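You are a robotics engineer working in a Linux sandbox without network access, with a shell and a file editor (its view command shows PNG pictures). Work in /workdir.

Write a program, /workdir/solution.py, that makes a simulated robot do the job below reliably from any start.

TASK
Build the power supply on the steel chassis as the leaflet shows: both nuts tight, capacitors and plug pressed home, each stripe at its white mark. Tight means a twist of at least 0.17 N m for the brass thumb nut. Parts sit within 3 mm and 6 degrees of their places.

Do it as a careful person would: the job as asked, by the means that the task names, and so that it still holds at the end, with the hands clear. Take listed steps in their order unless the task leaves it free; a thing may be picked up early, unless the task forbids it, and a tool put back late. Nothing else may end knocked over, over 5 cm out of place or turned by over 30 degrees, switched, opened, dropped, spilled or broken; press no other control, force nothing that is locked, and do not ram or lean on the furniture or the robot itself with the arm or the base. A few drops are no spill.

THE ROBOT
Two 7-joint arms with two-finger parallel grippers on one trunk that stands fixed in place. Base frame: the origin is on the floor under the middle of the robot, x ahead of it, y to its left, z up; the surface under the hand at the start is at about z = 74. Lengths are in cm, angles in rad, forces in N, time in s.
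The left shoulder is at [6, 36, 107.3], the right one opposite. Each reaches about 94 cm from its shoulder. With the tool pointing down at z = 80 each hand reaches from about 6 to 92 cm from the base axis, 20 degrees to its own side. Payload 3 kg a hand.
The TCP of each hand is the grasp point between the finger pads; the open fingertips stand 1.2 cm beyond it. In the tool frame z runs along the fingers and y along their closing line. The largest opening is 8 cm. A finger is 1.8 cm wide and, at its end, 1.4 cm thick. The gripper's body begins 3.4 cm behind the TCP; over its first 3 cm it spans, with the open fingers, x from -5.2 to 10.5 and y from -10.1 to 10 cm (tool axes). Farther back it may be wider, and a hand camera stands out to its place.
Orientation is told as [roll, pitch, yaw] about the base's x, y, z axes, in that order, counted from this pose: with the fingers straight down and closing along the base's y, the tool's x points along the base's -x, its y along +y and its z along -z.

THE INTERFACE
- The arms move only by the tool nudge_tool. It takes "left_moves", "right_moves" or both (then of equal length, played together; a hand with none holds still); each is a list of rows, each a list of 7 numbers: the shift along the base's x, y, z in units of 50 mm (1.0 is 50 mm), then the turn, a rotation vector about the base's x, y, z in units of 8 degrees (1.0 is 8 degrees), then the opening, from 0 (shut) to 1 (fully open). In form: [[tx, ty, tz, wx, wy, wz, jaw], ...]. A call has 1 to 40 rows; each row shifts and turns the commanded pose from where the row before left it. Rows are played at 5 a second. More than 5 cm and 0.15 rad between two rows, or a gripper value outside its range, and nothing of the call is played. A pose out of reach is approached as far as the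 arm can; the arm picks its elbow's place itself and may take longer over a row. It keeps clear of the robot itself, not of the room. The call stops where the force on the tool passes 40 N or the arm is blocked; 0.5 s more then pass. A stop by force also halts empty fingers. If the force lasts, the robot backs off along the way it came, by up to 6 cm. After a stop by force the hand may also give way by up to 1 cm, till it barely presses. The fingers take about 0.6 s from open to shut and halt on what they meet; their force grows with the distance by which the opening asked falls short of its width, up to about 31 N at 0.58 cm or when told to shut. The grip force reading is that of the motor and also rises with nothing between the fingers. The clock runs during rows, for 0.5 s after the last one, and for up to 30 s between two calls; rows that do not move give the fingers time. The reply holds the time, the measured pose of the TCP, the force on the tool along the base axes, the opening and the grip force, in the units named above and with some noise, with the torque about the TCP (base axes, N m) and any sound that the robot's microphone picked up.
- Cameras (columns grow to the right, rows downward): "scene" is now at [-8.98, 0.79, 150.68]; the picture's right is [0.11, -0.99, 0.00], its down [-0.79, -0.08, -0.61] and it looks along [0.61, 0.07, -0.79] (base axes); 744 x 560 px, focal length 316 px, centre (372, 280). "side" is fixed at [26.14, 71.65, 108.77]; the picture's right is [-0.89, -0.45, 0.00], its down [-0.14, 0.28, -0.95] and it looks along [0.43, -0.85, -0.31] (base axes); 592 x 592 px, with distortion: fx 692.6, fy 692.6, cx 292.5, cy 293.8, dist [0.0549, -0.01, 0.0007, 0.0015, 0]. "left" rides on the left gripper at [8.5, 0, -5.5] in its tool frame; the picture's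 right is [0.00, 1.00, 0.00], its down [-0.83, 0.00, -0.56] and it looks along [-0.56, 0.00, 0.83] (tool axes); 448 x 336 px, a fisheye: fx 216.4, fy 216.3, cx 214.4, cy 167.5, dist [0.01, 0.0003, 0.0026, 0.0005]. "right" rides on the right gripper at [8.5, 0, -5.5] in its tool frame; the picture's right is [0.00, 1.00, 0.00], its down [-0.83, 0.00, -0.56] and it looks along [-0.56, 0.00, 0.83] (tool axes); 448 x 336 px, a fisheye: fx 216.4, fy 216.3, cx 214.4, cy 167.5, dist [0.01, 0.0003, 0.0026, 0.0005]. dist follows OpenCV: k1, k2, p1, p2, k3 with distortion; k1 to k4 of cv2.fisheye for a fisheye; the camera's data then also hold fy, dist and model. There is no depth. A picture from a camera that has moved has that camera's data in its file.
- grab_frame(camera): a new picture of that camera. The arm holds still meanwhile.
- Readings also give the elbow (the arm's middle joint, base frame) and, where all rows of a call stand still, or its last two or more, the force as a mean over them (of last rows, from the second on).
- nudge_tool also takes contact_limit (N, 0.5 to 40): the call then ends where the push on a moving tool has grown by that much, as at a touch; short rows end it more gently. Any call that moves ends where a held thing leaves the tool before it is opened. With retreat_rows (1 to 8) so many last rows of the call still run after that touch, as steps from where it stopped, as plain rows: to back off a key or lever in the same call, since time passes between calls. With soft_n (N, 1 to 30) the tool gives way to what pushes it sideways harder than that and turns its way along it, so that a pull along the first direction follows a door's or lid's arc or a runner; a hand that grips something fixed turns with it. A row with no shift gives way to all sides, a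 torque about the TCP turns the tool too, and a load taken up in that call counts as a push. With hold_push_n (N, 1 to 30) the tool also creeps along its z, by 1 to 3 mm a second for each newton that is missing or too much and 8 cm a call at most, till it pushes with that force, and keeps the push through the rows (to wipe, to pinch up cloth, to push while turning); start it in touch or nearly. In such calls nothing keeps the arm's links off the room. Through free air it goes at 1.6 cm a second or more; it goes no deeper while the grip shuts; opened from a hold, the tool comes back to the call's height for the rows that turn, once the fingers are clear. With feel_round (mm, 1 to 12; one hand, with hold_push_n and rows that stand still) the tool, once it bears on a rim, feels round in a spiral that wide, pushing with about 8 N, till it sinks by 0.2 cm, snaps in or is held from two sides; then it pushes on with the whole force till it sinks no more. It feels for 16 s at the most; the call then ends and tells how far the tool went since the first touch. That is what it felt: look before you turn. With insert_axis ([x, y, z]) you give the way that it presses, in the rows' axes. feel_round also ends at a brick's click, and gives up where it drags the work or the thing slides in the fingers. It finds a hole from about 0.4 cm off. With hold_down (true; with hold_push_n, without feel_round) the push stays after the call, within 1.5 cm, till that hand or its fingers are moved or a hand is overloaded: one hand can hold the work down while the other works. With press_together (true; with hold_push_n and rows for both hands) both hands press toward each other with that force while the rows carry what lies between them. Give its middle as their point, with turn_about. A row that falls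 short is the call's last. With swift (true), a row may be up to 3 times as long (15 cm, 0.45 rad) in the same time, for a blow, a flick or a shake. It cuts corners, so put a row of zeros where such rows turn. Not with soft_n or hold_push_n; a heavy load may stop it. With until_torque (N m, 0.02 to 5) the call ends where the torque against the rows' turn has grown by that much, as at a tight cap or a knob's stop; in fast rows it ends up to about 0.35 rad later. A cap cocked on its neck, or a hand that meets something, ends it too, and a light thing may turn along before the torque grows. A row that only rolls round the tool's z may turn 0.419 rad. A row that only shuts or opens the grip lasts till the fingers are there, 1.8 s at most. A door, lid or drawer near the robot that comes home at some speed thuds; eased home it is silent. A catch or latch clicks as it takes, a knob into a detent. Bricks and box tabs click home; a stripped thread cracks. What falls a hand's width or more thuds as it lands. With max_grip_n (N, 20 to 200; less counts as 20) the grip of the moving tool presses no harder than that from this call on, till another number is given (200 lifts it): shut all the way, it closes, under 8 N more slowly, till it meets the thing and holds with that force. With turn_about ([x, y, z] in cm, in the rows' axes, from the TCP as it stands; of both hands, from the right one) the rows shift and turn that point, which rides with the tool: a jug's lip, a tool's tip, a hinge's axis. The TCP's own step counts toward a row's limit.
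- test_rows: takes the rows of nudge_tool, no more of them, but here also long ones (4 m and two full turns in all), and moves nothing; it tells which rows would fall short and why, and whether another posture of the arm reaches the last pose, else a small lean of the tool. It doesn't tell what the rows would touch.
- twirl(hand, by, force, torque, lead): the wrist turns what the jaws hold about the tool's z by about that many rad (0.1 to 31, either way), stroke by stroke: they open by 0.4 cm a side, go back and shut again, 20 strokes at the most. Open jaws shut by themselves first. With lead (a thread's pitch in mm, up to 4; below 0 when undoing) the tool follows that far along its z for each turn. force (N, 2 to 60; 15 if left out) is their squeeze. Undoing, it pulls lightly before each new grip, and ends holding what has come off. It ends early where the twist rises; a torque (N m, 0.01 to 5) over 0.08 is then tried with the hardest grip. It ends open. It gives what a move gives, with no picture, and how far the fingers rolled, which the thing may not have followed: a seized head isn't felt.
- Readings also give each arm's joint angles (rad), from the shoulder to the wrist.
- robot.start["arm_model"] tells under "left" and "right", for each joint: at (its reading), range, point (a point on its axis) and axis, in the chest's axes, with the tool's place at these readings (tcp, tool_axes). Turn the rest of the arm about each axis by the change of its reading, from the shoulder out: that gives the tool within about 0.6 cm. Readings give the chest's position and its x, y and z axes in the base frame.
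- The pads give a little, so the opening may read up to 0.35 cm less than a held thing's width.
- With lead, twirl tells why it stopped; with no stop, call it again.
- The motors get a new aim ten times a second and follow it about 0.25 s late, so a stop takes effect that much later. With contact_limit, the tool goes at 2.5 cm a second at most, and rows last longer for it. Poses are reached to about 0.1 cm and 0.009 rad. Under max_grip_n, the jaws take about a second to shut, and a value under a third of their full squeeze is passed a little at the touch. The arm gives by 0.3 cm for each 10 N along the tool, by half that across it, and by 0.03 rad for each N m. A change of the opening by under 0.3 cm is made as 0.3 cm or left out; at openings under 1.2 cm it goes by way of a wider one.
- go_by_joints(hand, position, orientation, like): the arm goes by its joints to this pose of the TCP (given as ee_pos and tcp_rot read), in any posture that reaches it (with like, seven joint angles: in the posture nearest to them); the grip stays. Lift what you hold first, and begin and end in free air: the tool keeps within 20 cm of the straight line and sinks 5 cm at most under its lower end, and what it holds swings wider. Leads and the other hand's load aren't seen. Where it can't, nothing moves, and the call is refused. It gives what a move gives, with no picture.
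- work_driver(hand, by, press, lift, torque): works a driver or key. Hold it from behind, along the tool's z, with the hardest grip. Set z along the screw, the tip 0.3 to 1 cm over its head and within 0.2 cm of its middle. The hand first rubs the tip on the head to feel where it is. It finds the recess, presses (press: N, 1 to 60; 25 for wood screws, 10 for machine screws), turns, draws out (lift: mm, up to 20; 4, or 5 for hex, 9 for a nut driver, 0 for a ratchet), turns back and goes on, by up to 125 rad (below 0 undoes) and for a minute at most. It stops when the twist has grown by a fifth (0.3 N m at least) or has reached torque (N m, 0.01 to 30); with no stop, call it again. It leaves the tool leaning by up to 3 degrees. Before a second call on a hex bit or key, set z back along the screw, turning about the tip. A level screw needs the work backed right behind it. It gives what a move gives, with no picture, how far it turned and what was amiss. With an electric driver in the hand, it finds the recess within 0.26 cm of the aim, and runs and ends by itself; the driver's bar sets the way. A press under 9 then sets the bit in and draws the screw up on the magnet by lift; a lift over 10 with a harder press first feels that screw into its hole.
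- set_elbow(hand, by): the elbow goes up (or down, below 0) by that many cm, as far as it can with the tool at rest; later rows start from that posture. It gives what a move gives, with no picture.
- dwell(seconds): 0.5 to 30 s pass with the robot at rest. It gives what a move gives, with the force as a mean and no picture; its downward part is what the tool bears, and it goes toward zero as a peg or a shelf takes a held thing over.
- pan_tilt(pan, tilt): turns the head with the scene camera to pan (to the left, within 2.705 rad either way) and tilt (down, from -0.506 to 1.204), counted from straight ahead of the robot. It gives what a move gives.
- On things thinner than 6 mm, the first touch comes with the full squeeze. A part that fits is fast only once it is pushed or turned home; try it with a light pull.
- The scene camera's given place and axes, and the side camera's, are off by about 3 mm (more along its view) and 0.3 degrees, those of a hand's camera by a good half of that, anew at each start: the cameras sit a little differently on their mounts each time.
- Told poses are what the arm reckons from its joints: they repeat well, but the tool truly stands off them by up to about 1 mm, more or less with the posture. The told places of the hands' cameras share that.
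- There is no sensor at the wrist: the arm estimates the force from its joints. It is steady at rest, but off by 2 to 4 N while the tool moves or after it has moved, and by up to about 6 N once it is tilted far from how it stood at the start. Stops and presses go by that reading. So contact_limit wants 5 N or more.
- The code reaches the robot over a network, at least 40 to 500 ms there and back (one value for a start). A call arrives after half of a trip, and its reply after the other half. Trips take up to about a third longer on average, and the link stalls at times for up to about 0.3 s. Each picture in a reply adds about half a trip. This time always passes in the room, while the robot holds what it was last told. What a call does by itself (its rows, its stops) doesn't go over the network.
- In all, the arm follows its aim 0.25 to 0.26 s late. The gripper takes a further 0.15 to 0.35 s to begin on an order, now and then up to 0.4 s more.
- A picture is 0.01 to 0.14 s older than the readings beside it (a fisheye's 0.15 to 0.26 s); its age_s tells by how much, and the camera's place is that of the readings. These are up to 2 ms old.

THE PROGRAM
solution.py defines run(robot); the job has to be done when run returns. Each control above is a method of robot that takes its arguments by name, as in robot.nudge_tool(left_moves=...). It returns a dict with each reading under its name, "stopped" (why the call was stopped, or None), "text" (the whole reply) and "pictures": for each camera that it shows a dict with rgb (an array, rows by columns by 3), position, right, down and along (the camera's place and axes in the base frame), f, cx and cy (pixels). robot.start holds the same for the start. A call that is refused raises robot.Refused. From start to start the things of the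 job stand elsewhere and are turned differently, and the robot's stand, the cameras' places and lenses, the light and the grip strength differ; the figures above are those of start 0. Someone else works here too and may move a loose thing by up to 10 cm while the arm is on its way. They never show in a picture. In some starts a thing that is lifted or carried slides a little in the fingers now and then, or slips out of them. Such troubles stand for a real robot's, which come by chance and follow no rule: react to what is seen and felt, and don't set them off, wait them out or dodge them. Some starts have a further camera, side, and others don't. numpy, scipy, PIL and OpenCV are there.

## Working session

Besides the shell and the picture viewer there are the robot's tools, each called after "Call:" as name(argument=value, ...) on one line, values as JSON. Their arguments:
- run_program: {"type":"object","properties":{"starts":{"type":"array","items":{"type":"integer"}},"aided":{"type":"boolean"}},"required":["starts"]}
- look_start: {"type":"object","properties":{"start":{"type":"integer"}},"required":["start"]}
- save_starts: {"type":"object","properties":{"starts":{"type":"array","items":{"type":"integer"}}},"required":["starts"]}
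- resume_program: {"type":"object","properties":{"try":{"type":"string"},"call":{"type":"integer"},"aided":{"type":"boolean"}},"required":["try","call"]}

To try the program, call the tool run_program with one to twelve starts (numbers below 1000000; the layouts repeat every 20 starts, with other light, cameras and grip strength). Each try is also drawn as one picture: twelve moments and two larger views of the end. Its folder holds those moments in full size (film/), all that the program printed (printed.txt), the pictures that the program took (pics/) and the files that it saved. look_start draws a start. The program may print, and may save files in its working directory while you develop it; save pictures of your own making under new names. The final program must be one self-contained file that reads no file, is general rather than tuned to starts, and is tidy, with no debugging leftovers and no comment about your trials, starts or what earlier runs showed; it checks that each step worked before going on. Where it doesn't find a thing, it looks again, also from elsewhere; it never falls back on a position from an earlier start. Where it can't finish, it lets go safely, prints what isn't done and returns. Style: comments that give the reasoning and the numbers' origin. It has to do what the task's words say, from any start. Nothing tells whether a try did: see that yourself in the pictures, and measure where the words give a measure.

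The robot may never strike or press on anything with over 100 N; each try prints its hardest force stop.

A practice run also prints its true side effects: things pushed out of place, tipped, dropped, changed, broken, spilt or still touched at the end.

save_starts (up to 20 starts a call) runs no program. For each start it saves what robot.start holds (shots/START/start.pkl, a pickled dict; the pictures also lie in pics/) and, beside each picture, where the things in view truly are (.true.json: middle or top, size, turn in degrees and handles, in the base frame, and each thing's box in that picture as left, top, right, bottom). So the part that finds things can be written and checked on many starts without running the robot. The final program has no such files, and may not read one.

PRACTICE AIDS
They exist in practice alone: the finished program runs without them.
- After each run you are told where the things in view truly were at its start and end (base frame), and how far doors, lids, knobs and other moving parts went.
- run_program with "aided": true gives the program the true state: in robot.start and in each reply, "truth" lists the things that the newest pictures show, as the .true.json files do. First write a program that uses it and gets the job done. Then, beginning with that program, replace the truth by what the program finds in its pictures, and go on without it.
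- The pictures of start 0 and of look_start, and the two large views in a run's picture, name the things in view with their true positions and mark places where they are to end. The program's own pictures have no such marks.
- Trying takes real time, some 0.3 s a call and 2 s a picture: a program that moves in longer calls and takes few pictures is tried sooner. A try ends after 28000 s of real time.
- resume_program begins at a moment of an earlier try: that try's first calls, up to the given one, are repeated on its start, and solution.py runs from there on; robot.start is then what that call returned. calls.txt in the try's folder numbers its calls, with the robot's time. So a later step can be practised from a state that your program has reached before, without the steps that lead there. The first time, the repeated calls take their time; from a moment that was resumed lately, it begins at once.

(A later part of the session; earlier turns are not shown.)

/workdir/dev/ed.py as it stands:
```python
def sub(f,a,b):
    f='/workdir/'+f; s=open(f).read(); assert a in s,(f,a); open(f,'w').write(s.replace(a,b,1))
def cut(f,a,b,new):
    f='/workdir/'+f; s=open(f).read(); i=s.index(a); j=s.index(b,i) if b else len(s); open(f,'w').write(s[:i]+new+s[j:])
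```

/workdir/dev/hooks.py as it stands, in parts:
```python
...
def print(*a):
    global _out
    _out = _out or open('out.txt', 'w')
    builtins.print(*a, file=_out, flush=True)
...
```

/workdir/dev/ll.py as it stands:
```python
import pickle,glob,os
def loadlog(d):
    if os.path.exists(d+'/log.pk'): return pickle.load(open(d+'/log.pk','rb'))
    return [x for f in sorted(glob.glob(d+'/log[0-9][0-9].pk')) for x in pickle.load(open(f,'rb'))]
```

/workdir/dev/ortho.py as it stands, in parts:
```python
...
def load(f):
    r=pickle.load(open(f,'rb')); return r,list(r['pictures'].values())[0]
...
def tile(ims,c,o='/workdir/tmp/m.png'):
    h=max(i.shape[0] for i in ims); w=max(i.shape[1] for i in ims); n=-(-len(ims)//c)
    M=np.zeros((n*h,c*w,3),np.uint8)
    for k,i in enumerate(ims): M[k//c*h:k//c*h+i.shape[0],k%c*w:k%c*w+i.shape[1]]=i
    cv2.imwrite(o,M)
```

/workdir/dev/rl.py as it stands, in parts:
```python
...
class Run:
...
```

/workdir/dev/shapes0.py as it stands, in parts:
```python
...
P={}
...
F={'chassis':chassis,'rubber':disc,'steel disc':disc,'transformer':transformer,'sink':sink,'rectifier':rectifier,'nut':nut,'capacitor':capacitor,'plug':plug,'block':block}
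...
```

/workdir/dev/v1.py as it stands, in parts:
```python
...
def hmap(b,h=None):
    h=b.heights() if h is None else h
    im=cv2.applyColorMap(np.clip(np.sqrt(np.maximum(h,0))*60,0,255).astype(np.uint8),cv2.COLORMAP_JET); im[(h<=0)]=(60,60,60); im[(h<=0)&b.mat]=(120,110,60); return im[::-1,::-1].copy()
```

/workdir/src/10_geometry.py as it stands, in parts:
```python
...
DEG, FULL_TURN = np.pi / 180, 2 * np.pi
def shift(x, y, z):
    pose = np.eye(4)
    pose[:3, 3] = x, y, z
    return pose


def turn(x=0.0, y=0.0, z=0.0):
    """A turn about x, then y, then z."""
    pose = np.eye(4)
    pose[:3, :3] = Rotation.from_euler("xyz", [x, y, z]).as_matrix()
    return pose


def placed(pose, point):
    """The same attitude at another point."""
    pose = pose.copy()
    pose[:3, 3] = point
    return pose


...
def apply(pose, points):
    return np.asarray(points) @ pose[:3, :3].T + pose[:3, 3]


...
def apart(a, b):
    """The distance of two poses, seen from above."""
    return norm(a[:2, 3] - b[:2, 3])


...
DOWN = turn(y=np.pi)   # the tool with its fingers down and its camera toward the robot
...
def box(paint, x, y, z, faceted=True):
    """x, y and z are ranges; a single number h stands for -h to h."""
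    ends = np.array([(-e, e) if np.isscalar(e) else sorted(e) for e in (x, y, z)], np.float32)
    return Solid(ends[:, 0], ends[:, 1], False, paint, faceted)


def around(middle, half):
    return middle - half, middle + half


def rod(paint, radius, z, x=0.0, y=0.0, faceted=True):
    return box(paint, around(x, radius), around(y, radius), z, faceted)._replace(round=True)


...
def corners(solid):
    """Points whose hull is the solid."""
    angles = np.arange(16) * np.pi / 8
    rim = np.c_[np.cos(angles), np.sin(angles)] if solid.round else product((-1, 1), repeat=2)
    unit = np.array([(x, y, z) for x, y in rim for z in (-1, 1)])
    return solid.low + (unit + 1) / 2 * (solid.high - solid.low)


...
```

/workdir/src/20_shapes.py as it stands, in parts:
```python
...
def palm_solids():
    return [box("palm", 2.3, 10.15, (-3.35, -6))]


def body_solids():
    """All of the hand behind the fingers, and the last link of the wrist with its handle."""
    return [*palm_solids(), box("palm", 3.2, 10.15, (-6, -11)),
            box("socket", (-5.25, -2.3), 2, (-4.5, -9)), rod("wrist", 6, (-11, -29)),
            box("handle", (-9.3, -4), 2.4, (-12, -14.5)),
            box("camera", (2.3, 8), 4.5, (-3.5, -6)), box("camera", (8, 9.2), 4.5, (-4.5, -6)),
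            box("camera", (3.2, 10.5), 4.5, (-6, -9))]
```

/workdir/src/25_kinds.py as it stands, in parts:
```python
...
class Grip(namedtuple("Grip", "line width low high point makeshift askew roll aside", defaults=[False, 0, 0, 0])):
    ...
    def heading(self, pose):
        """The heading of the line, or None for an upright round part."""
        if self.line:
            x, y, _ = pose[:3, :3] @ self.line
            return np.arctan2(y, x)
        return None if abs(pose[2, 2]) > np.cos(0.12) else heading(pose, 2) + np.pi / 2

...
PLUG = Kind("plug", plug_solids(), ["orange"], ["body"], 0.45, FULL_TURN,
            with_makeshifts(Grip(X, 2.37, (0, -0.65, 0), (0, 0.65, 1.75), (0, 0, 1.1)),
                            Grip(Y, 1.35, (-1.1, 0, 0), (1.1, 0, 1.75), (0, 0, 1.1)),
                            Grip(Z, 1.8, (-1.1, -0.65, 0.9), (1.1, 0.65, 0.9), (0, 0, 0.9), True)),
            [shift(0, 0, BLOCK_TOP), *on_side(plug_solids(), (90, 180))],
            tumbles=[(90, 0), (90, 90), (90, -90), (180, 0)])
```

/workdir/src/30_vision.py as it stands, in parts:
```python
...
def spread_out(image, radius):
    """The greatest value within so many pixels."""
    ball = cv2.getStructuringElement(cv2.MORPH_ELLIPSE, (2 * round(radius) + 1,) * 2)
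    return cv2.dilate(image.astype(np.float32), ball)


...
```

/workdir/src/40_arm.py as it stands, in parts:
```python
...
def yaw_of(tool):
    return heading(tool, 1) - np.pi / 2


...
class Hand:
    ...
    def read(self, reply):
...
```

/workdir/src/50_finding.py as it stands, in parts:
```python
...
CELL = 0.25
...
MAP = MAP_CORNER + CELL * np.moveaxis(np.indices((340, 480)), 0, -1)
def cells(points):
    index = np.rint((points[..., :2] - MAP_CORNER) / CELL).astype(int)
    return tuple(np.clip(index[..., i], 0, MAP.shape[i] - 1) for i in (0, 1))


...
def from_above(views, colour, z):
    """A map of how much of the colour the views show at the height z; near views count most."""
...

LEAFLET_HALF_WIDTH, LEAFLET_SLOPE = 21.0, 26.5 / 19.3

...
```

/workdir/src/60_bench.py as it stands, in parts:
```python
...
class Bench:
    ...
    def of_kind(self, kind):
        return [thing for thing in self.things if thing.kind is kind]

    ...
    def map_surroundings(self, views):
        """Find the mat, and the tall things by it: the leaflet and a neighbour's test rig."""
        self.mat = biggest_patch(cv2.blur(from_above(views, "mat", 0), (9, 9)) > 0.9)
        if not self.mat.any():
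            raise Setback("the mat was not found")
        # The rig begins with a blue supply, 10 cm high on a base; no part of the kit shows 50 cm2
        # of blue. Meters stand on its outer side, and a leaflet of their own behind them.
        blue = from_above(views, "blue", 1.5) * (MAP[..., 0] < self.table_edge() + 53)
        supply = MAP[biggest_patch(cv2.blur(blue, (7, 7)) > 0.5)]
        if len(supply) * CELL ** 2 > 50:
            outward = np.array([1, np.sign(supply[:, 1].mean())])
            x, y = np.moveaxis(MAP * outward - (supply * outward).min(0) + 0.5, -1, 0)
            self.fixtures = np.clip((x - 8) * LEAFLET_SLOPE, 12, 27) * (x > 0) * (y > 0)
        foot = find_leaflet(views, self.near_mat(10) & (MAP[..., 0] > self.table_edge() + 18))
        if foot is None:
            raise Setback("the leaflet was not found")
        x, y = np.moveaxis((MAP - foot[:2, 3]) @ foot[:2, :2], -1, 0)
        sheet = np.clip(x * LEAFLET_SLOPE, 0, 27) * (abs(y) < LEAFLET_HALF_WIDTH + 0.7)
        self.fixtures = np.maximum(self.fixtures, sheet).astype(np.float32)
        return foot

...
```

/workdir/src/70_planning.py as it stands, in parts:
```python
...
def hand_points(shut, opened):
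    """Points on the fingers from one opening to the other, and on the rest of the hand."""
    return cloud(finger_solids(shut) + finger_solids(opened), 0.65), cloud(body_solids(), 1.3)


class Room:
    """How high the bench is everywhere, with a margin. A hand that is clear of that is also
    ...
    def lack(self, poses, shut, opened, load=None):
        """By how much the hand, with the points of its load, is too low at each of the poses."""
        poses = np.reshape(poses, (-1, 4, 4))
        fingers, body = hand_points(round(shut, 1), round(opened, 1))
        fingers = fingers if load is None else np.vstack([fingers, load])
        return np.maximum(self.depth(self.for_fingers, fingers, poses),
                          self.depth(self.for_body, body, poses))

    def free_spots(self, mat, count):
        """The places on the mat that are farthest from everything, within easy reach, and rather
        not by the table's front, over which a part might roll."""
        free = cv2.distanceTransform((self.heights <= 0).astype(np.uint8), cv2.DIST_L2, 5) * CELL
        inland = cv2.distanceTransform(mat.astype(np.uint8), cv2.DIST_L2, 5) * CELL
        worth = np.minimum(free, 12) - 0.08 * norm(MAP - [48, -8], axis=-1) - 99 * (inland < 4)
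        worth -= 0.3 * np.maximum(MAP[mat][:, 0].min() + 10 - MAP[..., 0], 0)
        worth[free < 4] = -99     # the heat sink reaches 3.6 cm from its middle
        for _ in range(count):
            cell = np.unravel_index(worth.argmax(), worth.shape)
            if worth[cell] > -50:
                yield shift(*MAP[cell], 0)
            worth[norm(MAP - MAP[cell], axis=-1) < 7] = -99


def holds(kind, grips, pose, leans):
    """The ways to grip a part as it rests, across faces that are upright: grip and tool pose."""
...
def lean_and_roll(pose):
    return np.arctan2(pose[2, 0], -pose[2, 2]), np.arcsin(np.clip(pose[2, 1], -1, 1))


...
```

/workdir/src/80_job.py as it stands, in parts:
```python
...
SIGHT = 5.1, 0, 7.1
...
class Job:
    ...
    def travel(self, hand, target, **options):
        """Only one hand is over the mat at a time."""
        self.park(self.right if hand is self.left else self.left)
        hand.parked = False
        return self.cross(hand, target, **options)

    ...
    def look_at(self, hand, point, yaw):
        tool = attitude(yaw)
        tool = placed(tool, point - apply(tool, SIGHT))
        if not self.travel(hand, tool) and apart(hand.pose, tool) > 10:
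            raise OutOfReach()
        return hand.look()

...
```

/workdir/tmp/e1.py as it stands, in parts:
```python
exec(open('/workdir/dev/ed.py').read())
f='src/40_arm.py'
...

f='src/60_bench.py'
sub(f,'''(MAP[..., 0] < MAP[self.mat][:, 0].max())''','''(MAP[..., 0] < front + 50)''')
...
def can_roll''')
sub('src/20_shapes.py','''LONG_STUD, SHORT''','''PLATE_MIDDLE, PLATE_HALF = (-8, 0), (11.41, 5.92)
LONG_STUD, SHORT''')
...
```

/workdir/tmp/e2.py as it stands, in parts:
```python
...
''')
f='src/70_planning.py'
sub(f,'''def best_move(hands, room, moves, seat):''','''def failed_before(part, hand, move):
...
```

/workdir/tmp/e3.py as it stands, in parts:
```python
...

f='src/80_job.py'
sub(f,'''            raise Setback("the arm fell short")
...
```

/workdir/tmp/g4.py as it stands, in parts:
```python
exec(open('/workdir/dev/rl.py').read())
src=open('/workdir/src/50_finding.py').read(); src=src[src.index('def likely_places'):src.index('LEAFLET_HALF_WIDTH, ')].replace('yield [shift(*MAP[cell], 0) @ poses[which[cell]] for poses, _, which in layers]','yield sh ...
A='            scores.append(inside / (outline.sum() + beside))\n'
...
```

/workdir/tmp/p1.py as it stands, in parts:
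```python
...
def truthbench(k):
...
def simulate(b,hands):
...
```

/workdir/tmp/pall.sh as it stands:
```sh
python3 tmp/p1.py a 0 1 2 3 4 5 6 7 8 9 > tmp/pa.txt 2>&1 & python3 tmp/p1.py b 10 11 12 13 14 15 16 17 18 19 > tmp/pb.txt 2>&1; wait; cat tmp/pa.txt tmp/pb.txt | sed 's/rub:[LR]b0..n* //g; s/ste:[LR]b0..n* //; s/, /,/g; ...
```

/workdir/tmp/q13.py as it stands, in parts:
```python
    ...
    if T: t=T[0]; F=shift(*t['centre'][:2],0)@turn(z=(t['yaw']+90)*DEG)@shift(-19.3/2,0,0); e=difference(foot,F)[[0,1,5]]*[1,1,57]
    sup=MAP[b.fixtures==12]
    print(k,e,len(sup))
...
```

View /workdir/tmp/m.png

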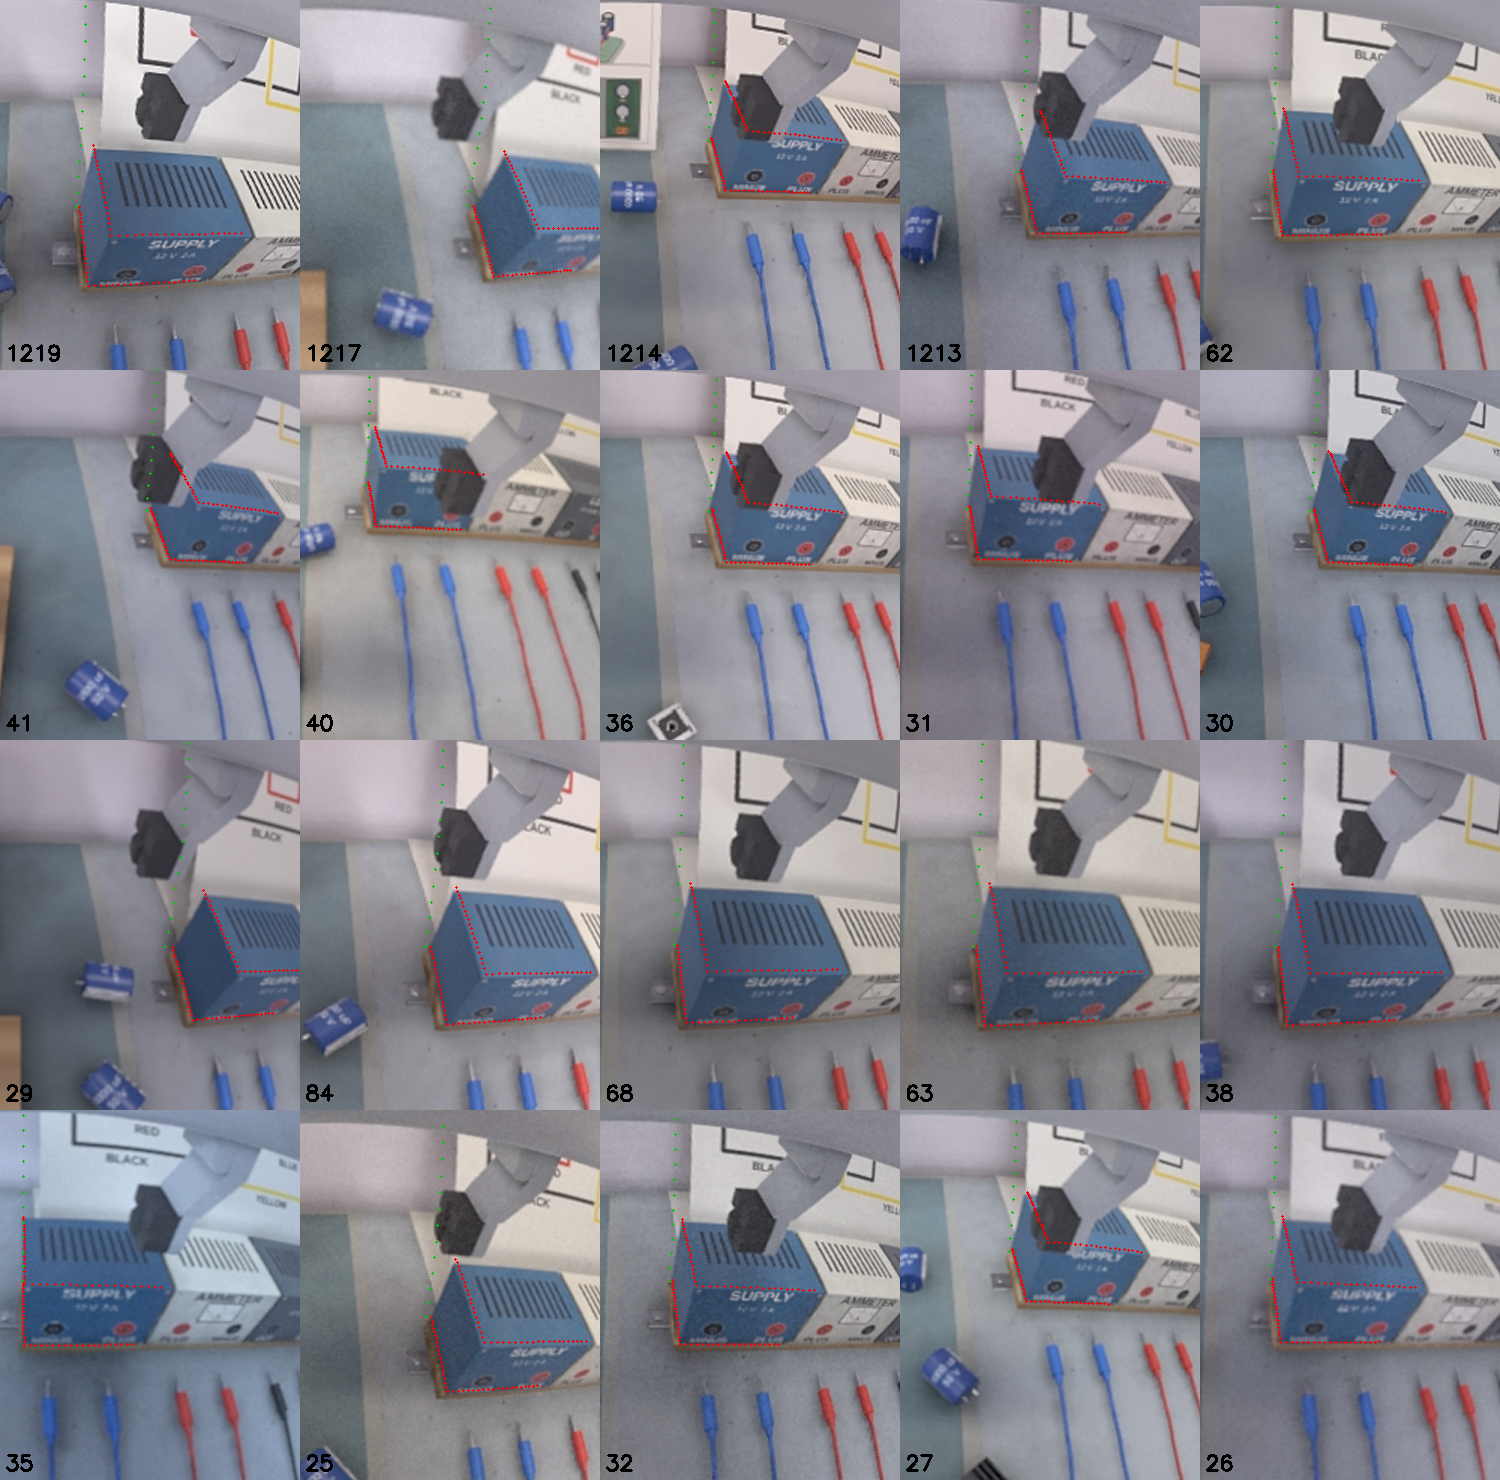

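```bash
cd /workdir && cat > tmp/e.py <<'E'
exec(open('/workdir/dev/ed.py').read())
cut('src/50_finding.py','LEAFLET_HALF_WIDTH, LEAFLET_SLOPE',None,'''LEAFLET_HALF_WIDTH, LEAFLET_TOP, LEAFLET_SLOPE = 21.0, 26.5, np.tan(62 * DEG)   # an A3 sheet that leans back


def find_leaflet(views, allowed):
    """The middle of the leaflet's foot, a step up in brightness as long as the sheet is wide."""
    light, grey = (from_above(views, colour, 0.1) for colour in ("light", "grey"))
    step = np.clip((np.roll(light, -1, 0) - np.roll(light, 1, 0)) / 0.6, 0, 1) * np.roll(grey, -3, 0)
    step *= allowed
    reach = int(LEAFLET_HALF_WIDTH / CELL)
    edge = np.outer(np.arange(-reach, reach + 1), Y)
    best, foot = 0.2, None
    for yaw in np.arange(-20, 20.1, 0.5) * DEG:
        x, y, _ = apply(turn(z=yaw), edge).T + reach
        line = np.zeros((2 * reach + 1,) * 2, np.float32)
        line[np.rint(x).astype(int), np.rint(y).astype(int)] = 1
        score = cv2.filter2D(step, -1, line / line.sum(), borderType=cv2.BORDER_CONSTANT)
        if score.max() > best:
            best = score.max()
            foot = shift(*MAP[np.unravel_index(score.argmax(), score.shape)], 0) @ turn(z=yaw)
    if foot is None:
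        return None
    # Where the line ends is told better if it does not matter into which row of cells it falls.
    wide = np.minimum(spread_out(step, 1), 0.7 * best)
    return max((foot @ shift(0, y, 0) for y in np.arange(-2, 2.1, CELL)),
               key=lambda pose: wide[cells(apply(pose, edge * CELL))].sum())
''')
cut('src/60_bench.py','        # The rig begins with','        blue = ','''        # The rig begins with a blue supply, 8 cm deep and just over 9 high; no part of the kit shows 50 cm2
        # of blue. Meters stand on its outer side, and a leaflet of their own behind them, 1 cm farther out.
''')
sub('src/60_bench.py','''            self.fixtures = np.clip((x - 8) * LEAFLET_SLOPE, 12, 27) * (x > 0) * (y > 0)
''','''            self.fixtures = np.maximum(9.4 * (0 < x) * (x < 8.7) * (y > -0.2),
                                       np.clip((x - 8.7) * LEAFLET_SLOPE, 0, LEAFLET_TOP) * (y > 0.9))
''')
sub('src/60_bench.py','np.clip(x * LEAFLET_SLOPE, 0, 27) * (abs(y) < LEAFLET_HALF_WIDTH + 0.7)','np.clip(x * LEAFLET_SLOPE, 0, LEAFLET_TOP) * (abs(y) < LEAFLET_HALF_WIDTH + 0.3)')
E
python3 tmp/e.py; sed -i 's/b.fixtures==12/b.fixtures==99/; /^tile/d' tmp/q13.py; python3 tmp/q13.py
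```

```text
1219 [ 0.12  -0.137  0.   ] 0
1217 [ 0.206 -0.146  0.497] 0
1214 [ 0.091 -0.006  0.497] 0
1213 [0.15 0.   0.  ] 0
62 [ 0.135 -0.087  0.   ] 0
41 [ 0.171 -0.104  0.497] 0
40 [ 0.155 -0.031  0.497] 0
36 [0.083 0.056 0.497] 0
31 [0.15 0.25 0.  ] 0
30 [0.2 0.  0. ] 0
29 [0.2 0.  0. ] 0
84 [ 0.064  0.237 -0.497] 0
68 [ 0.101  0.068 -0.497] 0
63 [ 0.3  -0.15  0.  ] 0
38 [ 0.242  0.082 -0.497] 0
35 [0.25 0.15 0.  ] 0
25 [0.15 0.   0.  ] 0
32 [0.15 0.25 0.  ] 0
27 [0.15 0.15 0.  ] 0
26 [0.15 0.   0.  ] 0
```

```bash
cd /workdir && cat > tmp/e.py <<'E'
exec(open('/workdir/dev/ed.py').read())
sub('src/80_job.py','''        tool = placed(tool, point - apply(tool, SIGHT))
        if not self.travel(hand, tool) and apart(hand.pose, tool) > 10:''','''        tool = hand.chain.line(hand.pose, placed(tool, point - apply(tool, SIGHT)), 5)[-1]     # short of the wall
        if not self.travel(hand, tool) and apart(hand.pose, tool) > 10:''')
sub('src/70_planning.py','''        not by the table's front, over which a part might roll."""''','''        not by the wall, nor by the table's front, over which a part might roll."""''')
sub('src/70_planning.py','''        worth -= 0.3 * np.maximum(MAP[mat][:, 0].min() + 10 - MAP[..., 0], 0)
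''','''        depth = MAP[..., 0] - MAP[mat][:, 0].min()
        worth -= np.maximum(0.3 * (10 - depth), 0) + np.maximum(depth - 32, 0)
''')
E
python3 tmp/e.py; rm -f runs/*/map.pk; time tmp/pall.sh
```

```text
bash: tmp/pall.sh: Permission denied

real	0m0.000s
user	0m0.000s
sys	0m0.000s
```

```bash
cd /workdir && time bash tmp/pall.sh
```

```text
0 rec:Ll7g30L cap:Rl9Rs+ cap:Rl9[15,15]Rs+b0.4 15
1 plu:Rl8g50b0.5Ls+b0.5 cap:Rl9Rs+ 9
2 plu:Ls- cap:Rl9Rs+ cap:Rl9g75Rs+ 12
3 plu:Ll8Ls- cap:Rl6[5,5]g75Rs+ 10
4 plu:Ll9[5,5]Ls- cap:Rl10[5,5]Rs+ 10
5 cap:Rl8Rs+ cap:Rl22g75Rs- 12
6 plu:Ls+b0.5 4
7 cap:Rs+ cap:Rl7Rs+ 8
8 plu:Rl6g50b0.5Ls- 6
9 plu:Ls- cap:Rl8[5,5]Rs+ cap:Rl8[5,5]Rs+ 13
10 plu:Rl9g50b0.5Ls+b0.5 cap:Rl10Rs+ 10
11 plu:Rl8g50b0.5Ls+b0.5 cap:Rl9Rs+ cap:Rl8Rs+ 14
12 plu:Rl10Ls+b0.5 cap:Rl10g75Ls+ plu:FAIL 11
13 plu:Rl8[5,5]Ls- cap:Rl6[5,5]g75Rs+ 10
14 cap:Rl13Rs+ cap:Rl13[10,10]Rs+ 12
15 plu:Ls- cap:Rl8Ls+ cap:Rl9g75Rs+ 12
16 plu:Ls+b0.5 4
17 plu:Ls- cap:Rl8Rs+ cap:Rl8Rs+ 14
18 cap:Rl8[20,20]Rs+ cap:Rl9[-15,-15]Rs+ 12
19 plu:Rl11[-5,-5]Ls- cap:Rl11g75Rs+ cap:Rl11g109Rs+ 14
real	1m58.892s
user	3m41.814s
sys	0m0.213s
```

```bash
cd /workdir && cat > tmp/q14.py <<'E'
import sys; args=sys.argv[1:]; sys.argv=sys.argv[:1]; __name__='x'
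exec(open('/workdir/tmp/p1.py').read())
b,hands,foot,T=truthbench(12); print(simulate(b,hands))
part=b.of_kind(PLUG)[0]; room=Room(b,but=part); print(part.pose[:3,3],heading(part.pose)/DEG,foot[:2,3],heading(foot)/DEG)
for grip,pick in holds(PLUG,[g for g in PLUG.grips if not g.makeshift],part.pose,(0,-10,10,-20,20)):
    f,body=hand_points(round(grip.width,1),round(grip.width+.7,1)); P=apply(pick,body); d=room.for_body[cells(P)]-P[:,2]
    print(grip.line,round(yaw_of(pick)/DEG),round(lean_and_roll(pick)[0]/DEG),room.lack(pick,grip.width,grip.width+.7),d.max().round(2),body[d.argmax()])
cv2.imwrite('tmp/m.png',cv2.resize(hmap(b),None,fx=2,fy=2,interpolation=0))
E
python3 tmp/q14.py
```

```text
['plu:Rl10Ls[55, -35]b0.5', 'cap:Rl10g75Ls[55, -35]', 'plu:FAIL']
[64.71   2.653  2.4  ] 21.0 [70.5   4.75] 0.0
(1, 0, 0) -69 0 [3.274] 3.27 [-2.3  10.15 -3.35]
(1, 0, 0) -69 -10 [2.455] 2.46 [-2.3  10.15 -3.35]
(1, 0, 0) -69 10 [4.194] 4.19 [-2.3  10.15 -3.35]
(1, 0, 0) -69 -20 [2.799] 2.8 [ 8.    -0.643 -3.5  ]
(1, 0, 0) -69 20 [4.733] 4.73 [-2.3  10.15 -3.35]
(1, 0, 0) -249 0 [3.274] 3.27 [  2.3  -10.15  -3.35]
(1, 0, 0) -249 -10 [4.194] 4.19 [  2.3  -10.15  -3.35]
(1, 0, 0) -249 10 [2.455] 2.46 [  2.3  -10.15  -3.35]
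(1, 0, 0) -249 -20 [4.733] 4.73 [  2.3  -10.15  -3.35]
(1, 0, 0) -249 20 [1.749] 1.75 [  2.3  -10.15  -3.35]
(0, 1, 0) 21 0 [4.46] 0.02 [-1.15   2.537 -3.35 ]
(0, 1, 0) 21 -10 [4.601] 0.25 [ 1.15   3.806 -3.35 ]
(0, 1, 0) 21 10 [4.601] 0.25 [-1.15   3.806 -3.35 ]
(0, 1, 0) 21 -20 [4.701] 1.3 [ 8.     3.214 -3.5  ]
(0, 1, 0) 21 20 [4.701] 3.23 [ -9.3  -2.4 -12. ]
(0, 1, 0) -159 0 [4.46] 2.5 [10.5  4.5 -6. ]
(0, 1, 0) -159 -10 [6.3] 6.3 [10.5  4.5 -6. ]
(0, 1, 0) -159 10 [4.601] 0.25 [-1.15  -8.881 -3.35 ]
(0, 1, 0) -159 -20 [9.279] 9.28 [10.5  4.5 -6. ]
(0, 1, 0) -159 20 [4.701] 0.6 [-1.15  -7.612 -3.35 ]
```

View /workdir/tmp/m.png

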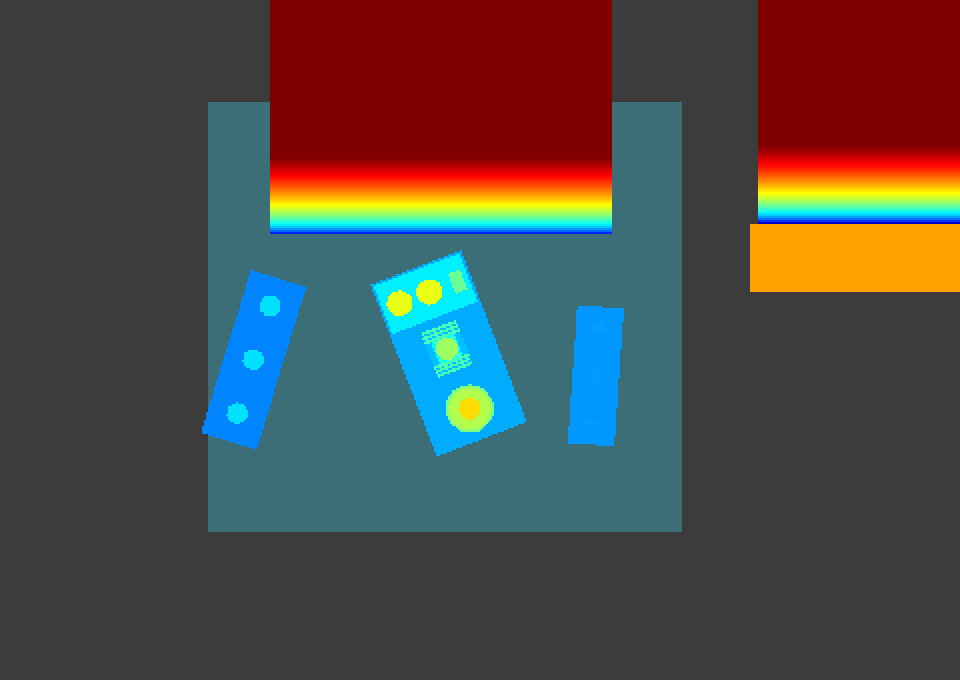

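```bash
cd /workdir && ls -d runs/*start{12,32,52,72,1212} 2>/dev/null; d=$(ls -d runs/*start32 | tail -1); grep -n "plug" $d/out.txt | tail -22 | cut -c1-200; tail -12 $d/out.txt | cut -c1-200; cat dev/lg.py
```

```text
runs/005_start12
runs/007_start12
runs/021_start32
runs/030_start1212
21:#82 search plug [43.30 -23.67 .65] err[.00 .03 -.05] y5 t90 tilt 90 [1.49]
145:#466 move ===== plug right lay grip 0 gap 0.80 bite 0.83 cost 3.20 [43.35 -24.21 1.34 1.65 -.00 .00] [37.00 16.28 1.34 1.13 -.00 -.00]
146:#469 part plug [43.25 -23.64 .67] err[-.05 .06 -.03] y5 t90 0.82 0.82 1.69 [-.06 .02 .00 .00 -.00 .00]
147:#473 part plug [43.25 -23.65 .67] err[-.05 .05 -.03] y5 t90 0.83 0.84 1.71 [.01 -.00 .00 .00 .00 .00]
149:#478 grip plug [43.28 -23.65 .67] err[-.02 .05 -.03] y5 t90
150:#485 hold plug [37.27 16.77 1.33] err[-.03 -.03 -.07] y-25 t90 0.91 0.91
154:#500 part plug [37.22 16.79 .73] err[-.08 -.01 .03] y-26 t90 0.82 0.84 1.65 [-.06 -.00 .05 -.00 .00 -.01]
155:#500 move ===== plug left stand grip 0 gap 0.80 bite 0.48 cost 8.33 [36.75 15.81 1.97 -2.02 .96 .00] [45.80 -14.18 3.01 -.06 -.61 -.00]
157:#510 part plug [37.28 16.78 .67] err[-.02 -.02 -.03] y-26 t90 0.80 0.80 1.61 [.06 -.01 .00 -.00 .00 -.00]
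158:#514 part plug [37.26 16.79 .67] err[-.04 -.01 -.03] y-26 t90 0.82 0.83 1.59 [-.02 .01 .00 -.00 -.00 -.00]
160:#519 grip plug [37.21 16.82 .67] err[.01 .02 -.03] y-26 t90
161:#528 hold plug [47.06 -14.27 3.40] err[-.04 .03 .00] y87 0.58 0.58
163:#544 part plug [47.10 -14.30 1.92] err[.00 -.00 .02] y86 0.83 0.79 1.71 [.03 -.02 -.03 -.00 -.00 -.01]
227:#724 move ===== plug left press grip 0 gap 0.80 bite 0.90 cost 3.23 [47.10 -14.30 2.76 -3.21 -.00 .00] [64.37 2.79 3.76 -1.22 -.00 .00]
229:#732 part plug [47.10 -14.29 1.95] err[-.00 .01 .05] y86 0.81 0.81 1.67 [-.00 .01 .00 -.00 -.00 .00]
230:#738 part plug [47.10 -14.28 1.96] err[.00 .02 .06] y86 0.83 0.85 1.71 [.00 .01 .01 .00 .00 .00]
232:#743 grip plug [47.10 -14.26 1.96] err[.00 .04 -.04] y86
241:#768 part plug [64.34 2.78 3.00] err[-.06 -.02 -.00] y-160 0.89 0.90 1.79 [-.02 -.05 .05 -.02 -.00 -.01]
#757 pins on l p[64.40 2.75 4.36] F[0.  1.3 0. ] w2.32 0.57
   [758 nudge_tool t=1442.5] it sank and bears again, or is held from two sides | the left tool went since the first touch: [-0.05, 0.05, -0.53] / heard: snap
#758 felt l p[64.36 2.82 3.81] F[-0.6  0.8  1.8] w2.32 [.05 -.01 -.02]
#758 down l p[64.36 2.82 3.81] F[-0.6  0.8  1.8] w2.32 [.05 -.01 -.02]
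#768 base chassi [55.41 4.05 3.10] err[.01 -.05 .00] y20 0.92 [.01 -.05 .00 .00 .00 -.00]
#768 part plug [64.34 2.78 3.00] err[-.06 -.02 -.00] y-160 0.89 0.90 1.79 [-.02 -.05 .05 -.02 -.00 -.01]
#768 seated? [-.03 .06 .05] 0.97
#771 base chassi [55.42 4.04 3.12] err[.02 -.06 .02] y20 0.93 [.01 .00 .02 .00 .00 .00]
#774 top l p[64.49 2.66 5.43] F[-2.3  1.3  4.6] w0.0 0.03
#775 top l p[64.51 2.65 5.41] F[-10.9   6.5  24.7] w0.0 0.01
The power supply is built.
END 779 147 1479.5 116.313217946
import sys,pickle,numpy as np
np.set_printoptions(precision=3,suppress=True,linewidth=220)
exec(open('/workdir/dev/ll.py').read()); L=loadlog(sys.argv[1]); a,b=map(int,sys.argv[2:4])
prev=L[0][2]
for i,(n,k,r) in enumerate(L):
    if 'left_ee_pos' not in r: 
        if a<=i<=b: print(i,n)
        continue
    if a<=i<=b and i:
        s=k.get('hand') or ('left' if 'left_moves' in k else 'right'); rows=np.array(k.get(s+'_moves',[[0]*7]))
        d=np.subtract(r[s+'_ee_pos'],prev[s+'_ee_pos'])
        print(i,n[:5],s[0],len(rows),'t',r['time'],'cmd',(rows[:,:3].sum(0)*5).round(2),(rows[:,3:6].sum(0)*.1396).round(3),'got',d.round(2),np.subtract(r[s+'_tcp_rot'],prev[s+'_tcp_rot']),*(('q',np.round(r[s+'_joint angles'],2)) if 'q' in sys.argv else ('p',r[s+'_ee_pos'],'F',r[s+'_wrist_force'],'w',r[s+'_width'])),'STOP' if r['stopped'] else '',{x:y for x,y in k.items() if 'moves' not in x} or '')
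    prev=r
```

```bash
cd /workdir && python3 dev/lg.py runs/021_start32 748 762 | cut -c1-210; python3 - <<'E'
exec(open('/workdir/dev/rl.py').read())
R=Run('runs/021_start32'); last=None
for i,l in enumerate(R.L):
    for t in l[2].get('truth') or []:
        if t['name']=='leaflet' and t['centre']!=last: last=t['centre']; print(i,t['centre'],t['yaw'])
E
grep -l leant runs/*/out.txt; ls runs/021_start32/film
```

```text
748 grab_frame
749 nudge l 2 t 1426.4 cmd [ 0.04  0.03 -0.44] [-0.003  0.002  0.002] got [ 0.    0.13 -0.45] [-0.011 -0.005  0.001] p [64.35, 2.87, 78.73] F [-0.6, 1.0, 0.6] w 2.32  {'contact_limit': 10}
750 nudge l 1 t 1427.2 cmd [ 0.04 -0.08  0.  ] [0. 0. 0.] got [ 0.02 -0.16  0.01] [0. 0. 0.] p [64.37, 2.71, 78.74] F [-2.2, 1.3, 0.0] w 2.32  
751 nudge l 1 t 1428.0 cmd [0.02 0.05 0.  ] [0. 0. 0.] got [ 0.1   0.11 -0.01] [0. 0. 0.] p [64.47, 2.82, 78.73] F [-1.6, 2.2, 0.8] w 2.32  
752 nudge l 1 t 1428.7 cmd [-0.07 -0.04  0.  ] [0. 0. 0.] got [-0.12 -0.09 -0.01] [ 0.001  0.    -0.003] p [64.35, 2.73, 78.72] F [-1.2, 2.7, -0.7] w 2.32  
753 nudge l 1 t 1429.5 cmd [0.04 0.04 0.  ] [0. 0. 0.] got [0.03 0.12 0.  ] [0.    0.    0.003] p [64.38, 2.85, 78.72] F [-0.7, 1.1, -1.2] w 2.32  
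754 nudge l 1 t 1430.2 cmd [ 0.01 -0.07  0.  ] [0. 0. 0.] got [-0.03 -0.12 -0.01] [0. 0. 0.] p [64.35, 2.73, 78.71] F [-0.7, 1.3, 0.0] w 2.32  
755 nudge l 5 t 1431.5 cmd [ 0.    0.   -0.72] [0. 0. 0.] got [ 0.01  0.03 -0.15] [0. 0. 0.] p [64.36, 2.76, 78.56] F [-0.1, 1.1, 0.2] w 2.32 STOP {'contact_limit': 6}
756 nudge l 8 t 1433.8 cmd [ 0.    0.   -0.57] [0. 0. 0.] got [ 0.04 -0.01 -0.19] [ 0.     0.    -0.002] p [64.4, 2.75, 78.37] F [-0.3, 1.6, 0.0] w 2.32 STOP {'contact_limit': 6}
757 nudge l 7 t 1435.5 cmd [ 0.    0.   -0.38] [0. 0. 0.] got [ 0.    0.   -0.01] [0. 0. 0.] p [64.4, 2.75, 78.36] F [0.0, 1.3, 0.0] w 2.32 STOP {'contact_limit': 6}
758 nudge l 5 t 1442.5 cmd [0. 0. 0.] [0. 0. 0.] got [-0.04  0.07 -0.55] [ 0.011 -0.016  0.001] p [64.36, 2.82, 77.81] F [-0.6, 0.8, 1.8] w 2.32 STOP {'hold_push_n': 18, 'feel_round': 2, 'insert_axis': [0, 0, -
759 nudge l 3 t 1444.1 cmd [0. 0. 0.] [0. 0. 0.] got [0.   0.   0.01] [0. 0. 0.] p [64.36, 2.82, 77.82] F [-0.4, 1.4, 1.5] w 3.22  
760 nudge l 7 t 1446.1 cmd [0. 0. 3.] [0. 0. 0.] got [ 0.04 -0.01  2.98] [0. 0. 0.] p [64.4, 2.81, 80.8] F [-1.0, 0.2, -1.1] w 3.22  
761 dwell r 1 t 1447.2 cmd [0 0 0] [0. 0. 0.] got [0.   0.   0.01] [0. 0. 0.] p [30.97, -60.01, 98.98] F [-0.8, -0.8, -0.4] w 5.02  {'seconds': 0.5}
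762 grab_frame
7 [80.0, 5.0, 87.3] -90.0
runs/018_start8/out.txt
runs/023_start37/out.txtls: cannot access 'runs/021_start32/film': No such file or directory
```

```bash
cd /workdir && cat > tmp/e.py <<'E'
exec(open('/workdir/dev/ed.py').read())
sub('src/20_shapes.py','''    return [*palm_solids(), box("palm", 3.2, 10.15, (-6, -11)),
            box("socket",''','''    palm = []
    for half, z in (2.3, (-3.35, -6)), (3.2, (-6, -11)):    # its ends are round
        palm += [box("palm", half, 10.2 - half, z), *(rod("palm", half, z, y=y) for y in around(0, 10.2 - half))]
    return [*palm, box("socket",''')
sub('src/60_bench.py','''        sheet = np.clip(x * LEAFLET_SLOPE, 0, LEAFLET_TOP) *''','''        # Its face is well known, and at its slope the hand's margin would cost too much height.
        x -= np.clip(x - 1.5, 0, 0.75)
        sheet = np.clip(x * LEAFLET_SLOPE, 0, LEAFLET_TOP) *''')
E
python3 tmp/e.py; cat > tmp/q15.py <<'E'
exec(open('/workdir/dev/rl.py').read())
ims=[]
for k in range(20):
    s=pickle.load(open(f'shots/{k}/start.pkl','rb'))
    for cam,side in product(('side','scene'),('left','right')):
        if cam not in s['pictures'] or (cam=='scene' and k not in (0,3,7)): continue
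        p=s['pictures'][cam]; F=shift(*s[side+'_ee_pos'])@turn(*s[side+'_tcp_rot'])@DOWN
        def px(P):
            q=(apply(F,P)-p['position'])@np.array([p['right'],p['down'],p['along']]).T
            return np.c_[p['cx']+p['f']*q[:,0]/q[:,2],p['cy']+p['f']*q[:,1]/q[:,2]]
        S=body_solids()[:6]; U=px(np.vstack([corners(x) for x in S])); lo,hi=U.min(0),U.max(0); c=(lo+hi)/2; r=(hi-lo).max()*.7
        h,w=p['rgb'].shape[:2]
        if lo.min()<0 or hi[0]>w or hi[1]>h: continue
        f=330/(2*r); im=cv2.warpAffine(p['rgb'][...,::-1],np.array([[f,0,165-f*c[0]],[0,f,165-f*c[1]]]),(330,330),flags=2)
        for g in (S[:3],S[3:]):
            cv2.polylines(im,[cv2.convexHull(((px(np.vstack([corners(x) for x in g]))-c)*f+165).astype(np.int32))],True,(0,0,255),1)
        for x in body_solids()[6:]:
            cv2.polylines(im,[cv2.convexHull(((px(corners(x))-c)*f+165).astype(np.int32))],True,(0,170,0),1)
        ims.append(im)
print(len(ims)); tile(ims[:12],4,'tmp/m.png')
E
python3 tmp/q15.py
```

```text
15
```

View /workdir/tmp/m.png

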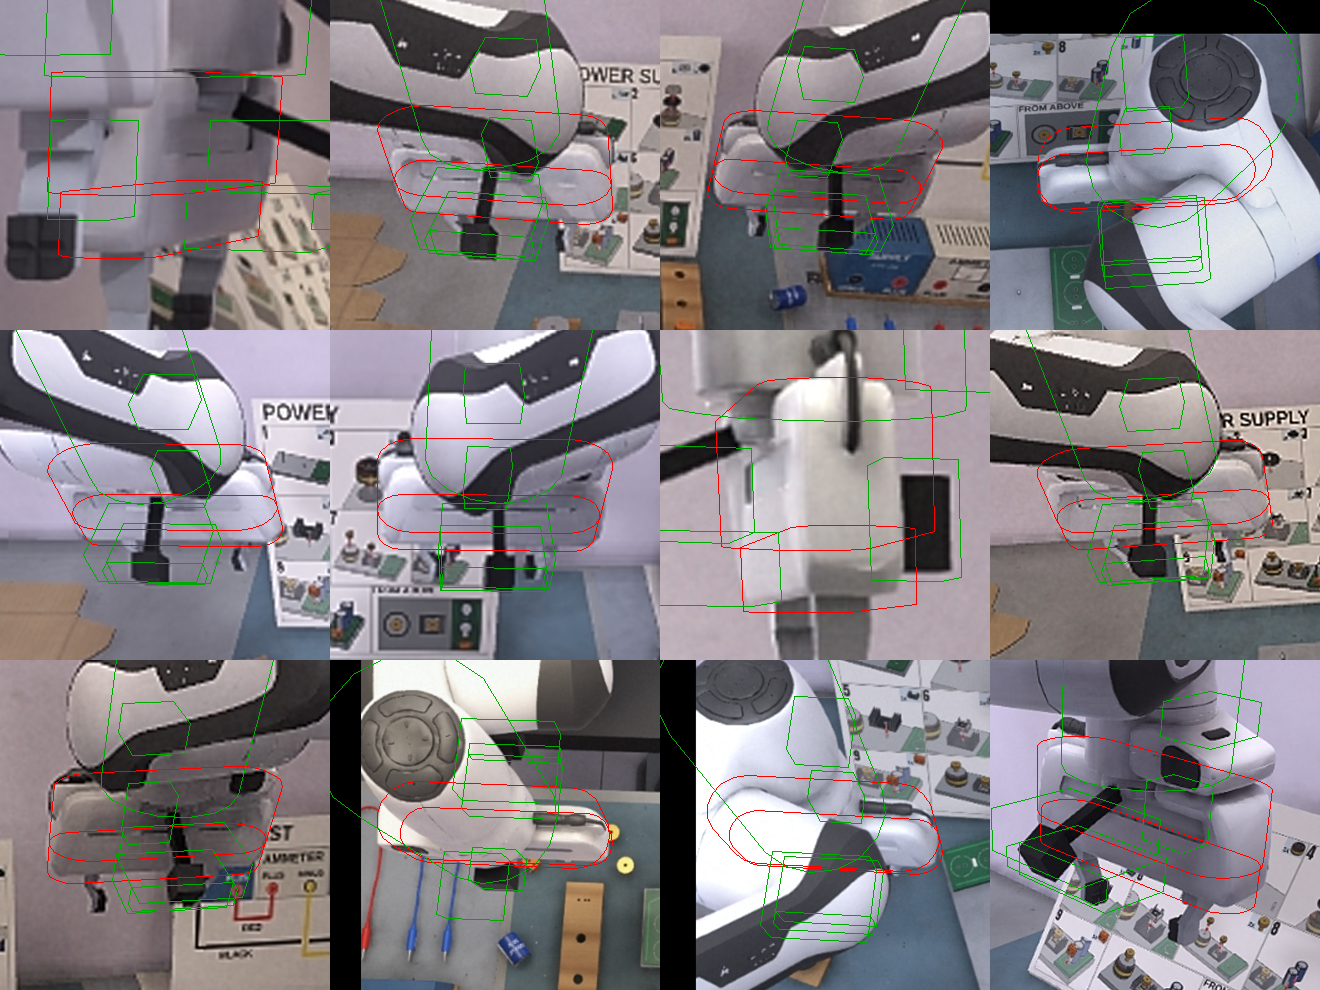

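```bash
cd /workdir && python3 - <<'E'
s=open('tmp/q15.py').read()
s=s.replace("for k in range(20):","for k in sorted(int(x) for x in os.listdir('shots')):").replace("product(('side','scene')","product(('side',)").replace("c=(lo+hi)/2; r=(hi-lo).max()*.7","c=px([[0,0,-10]])[0]; r=p['f']*17/norm(F[:3,3]-p['position'])").replace("if lo.min()<0 or hi[0]>w or hi[1]>h: continue","if c.min()<30 or c[0]>w-30 or c[1]>h: continue")
s=s.replace("330","440").replace("165","220").replace("for g in (S[:3],S[3:]):","for g in ():").replace("body_solids()[6:]","body_solids()[8:9]").replace("tile(ims[:12],4","tile(ims[:9],3").replace("        ims.append","        cv2.putText(im,f'{k}{side}',(5,430),0,.7,(0,0,255),2); ims.append")
exec(s)
E
```

```text
20
```

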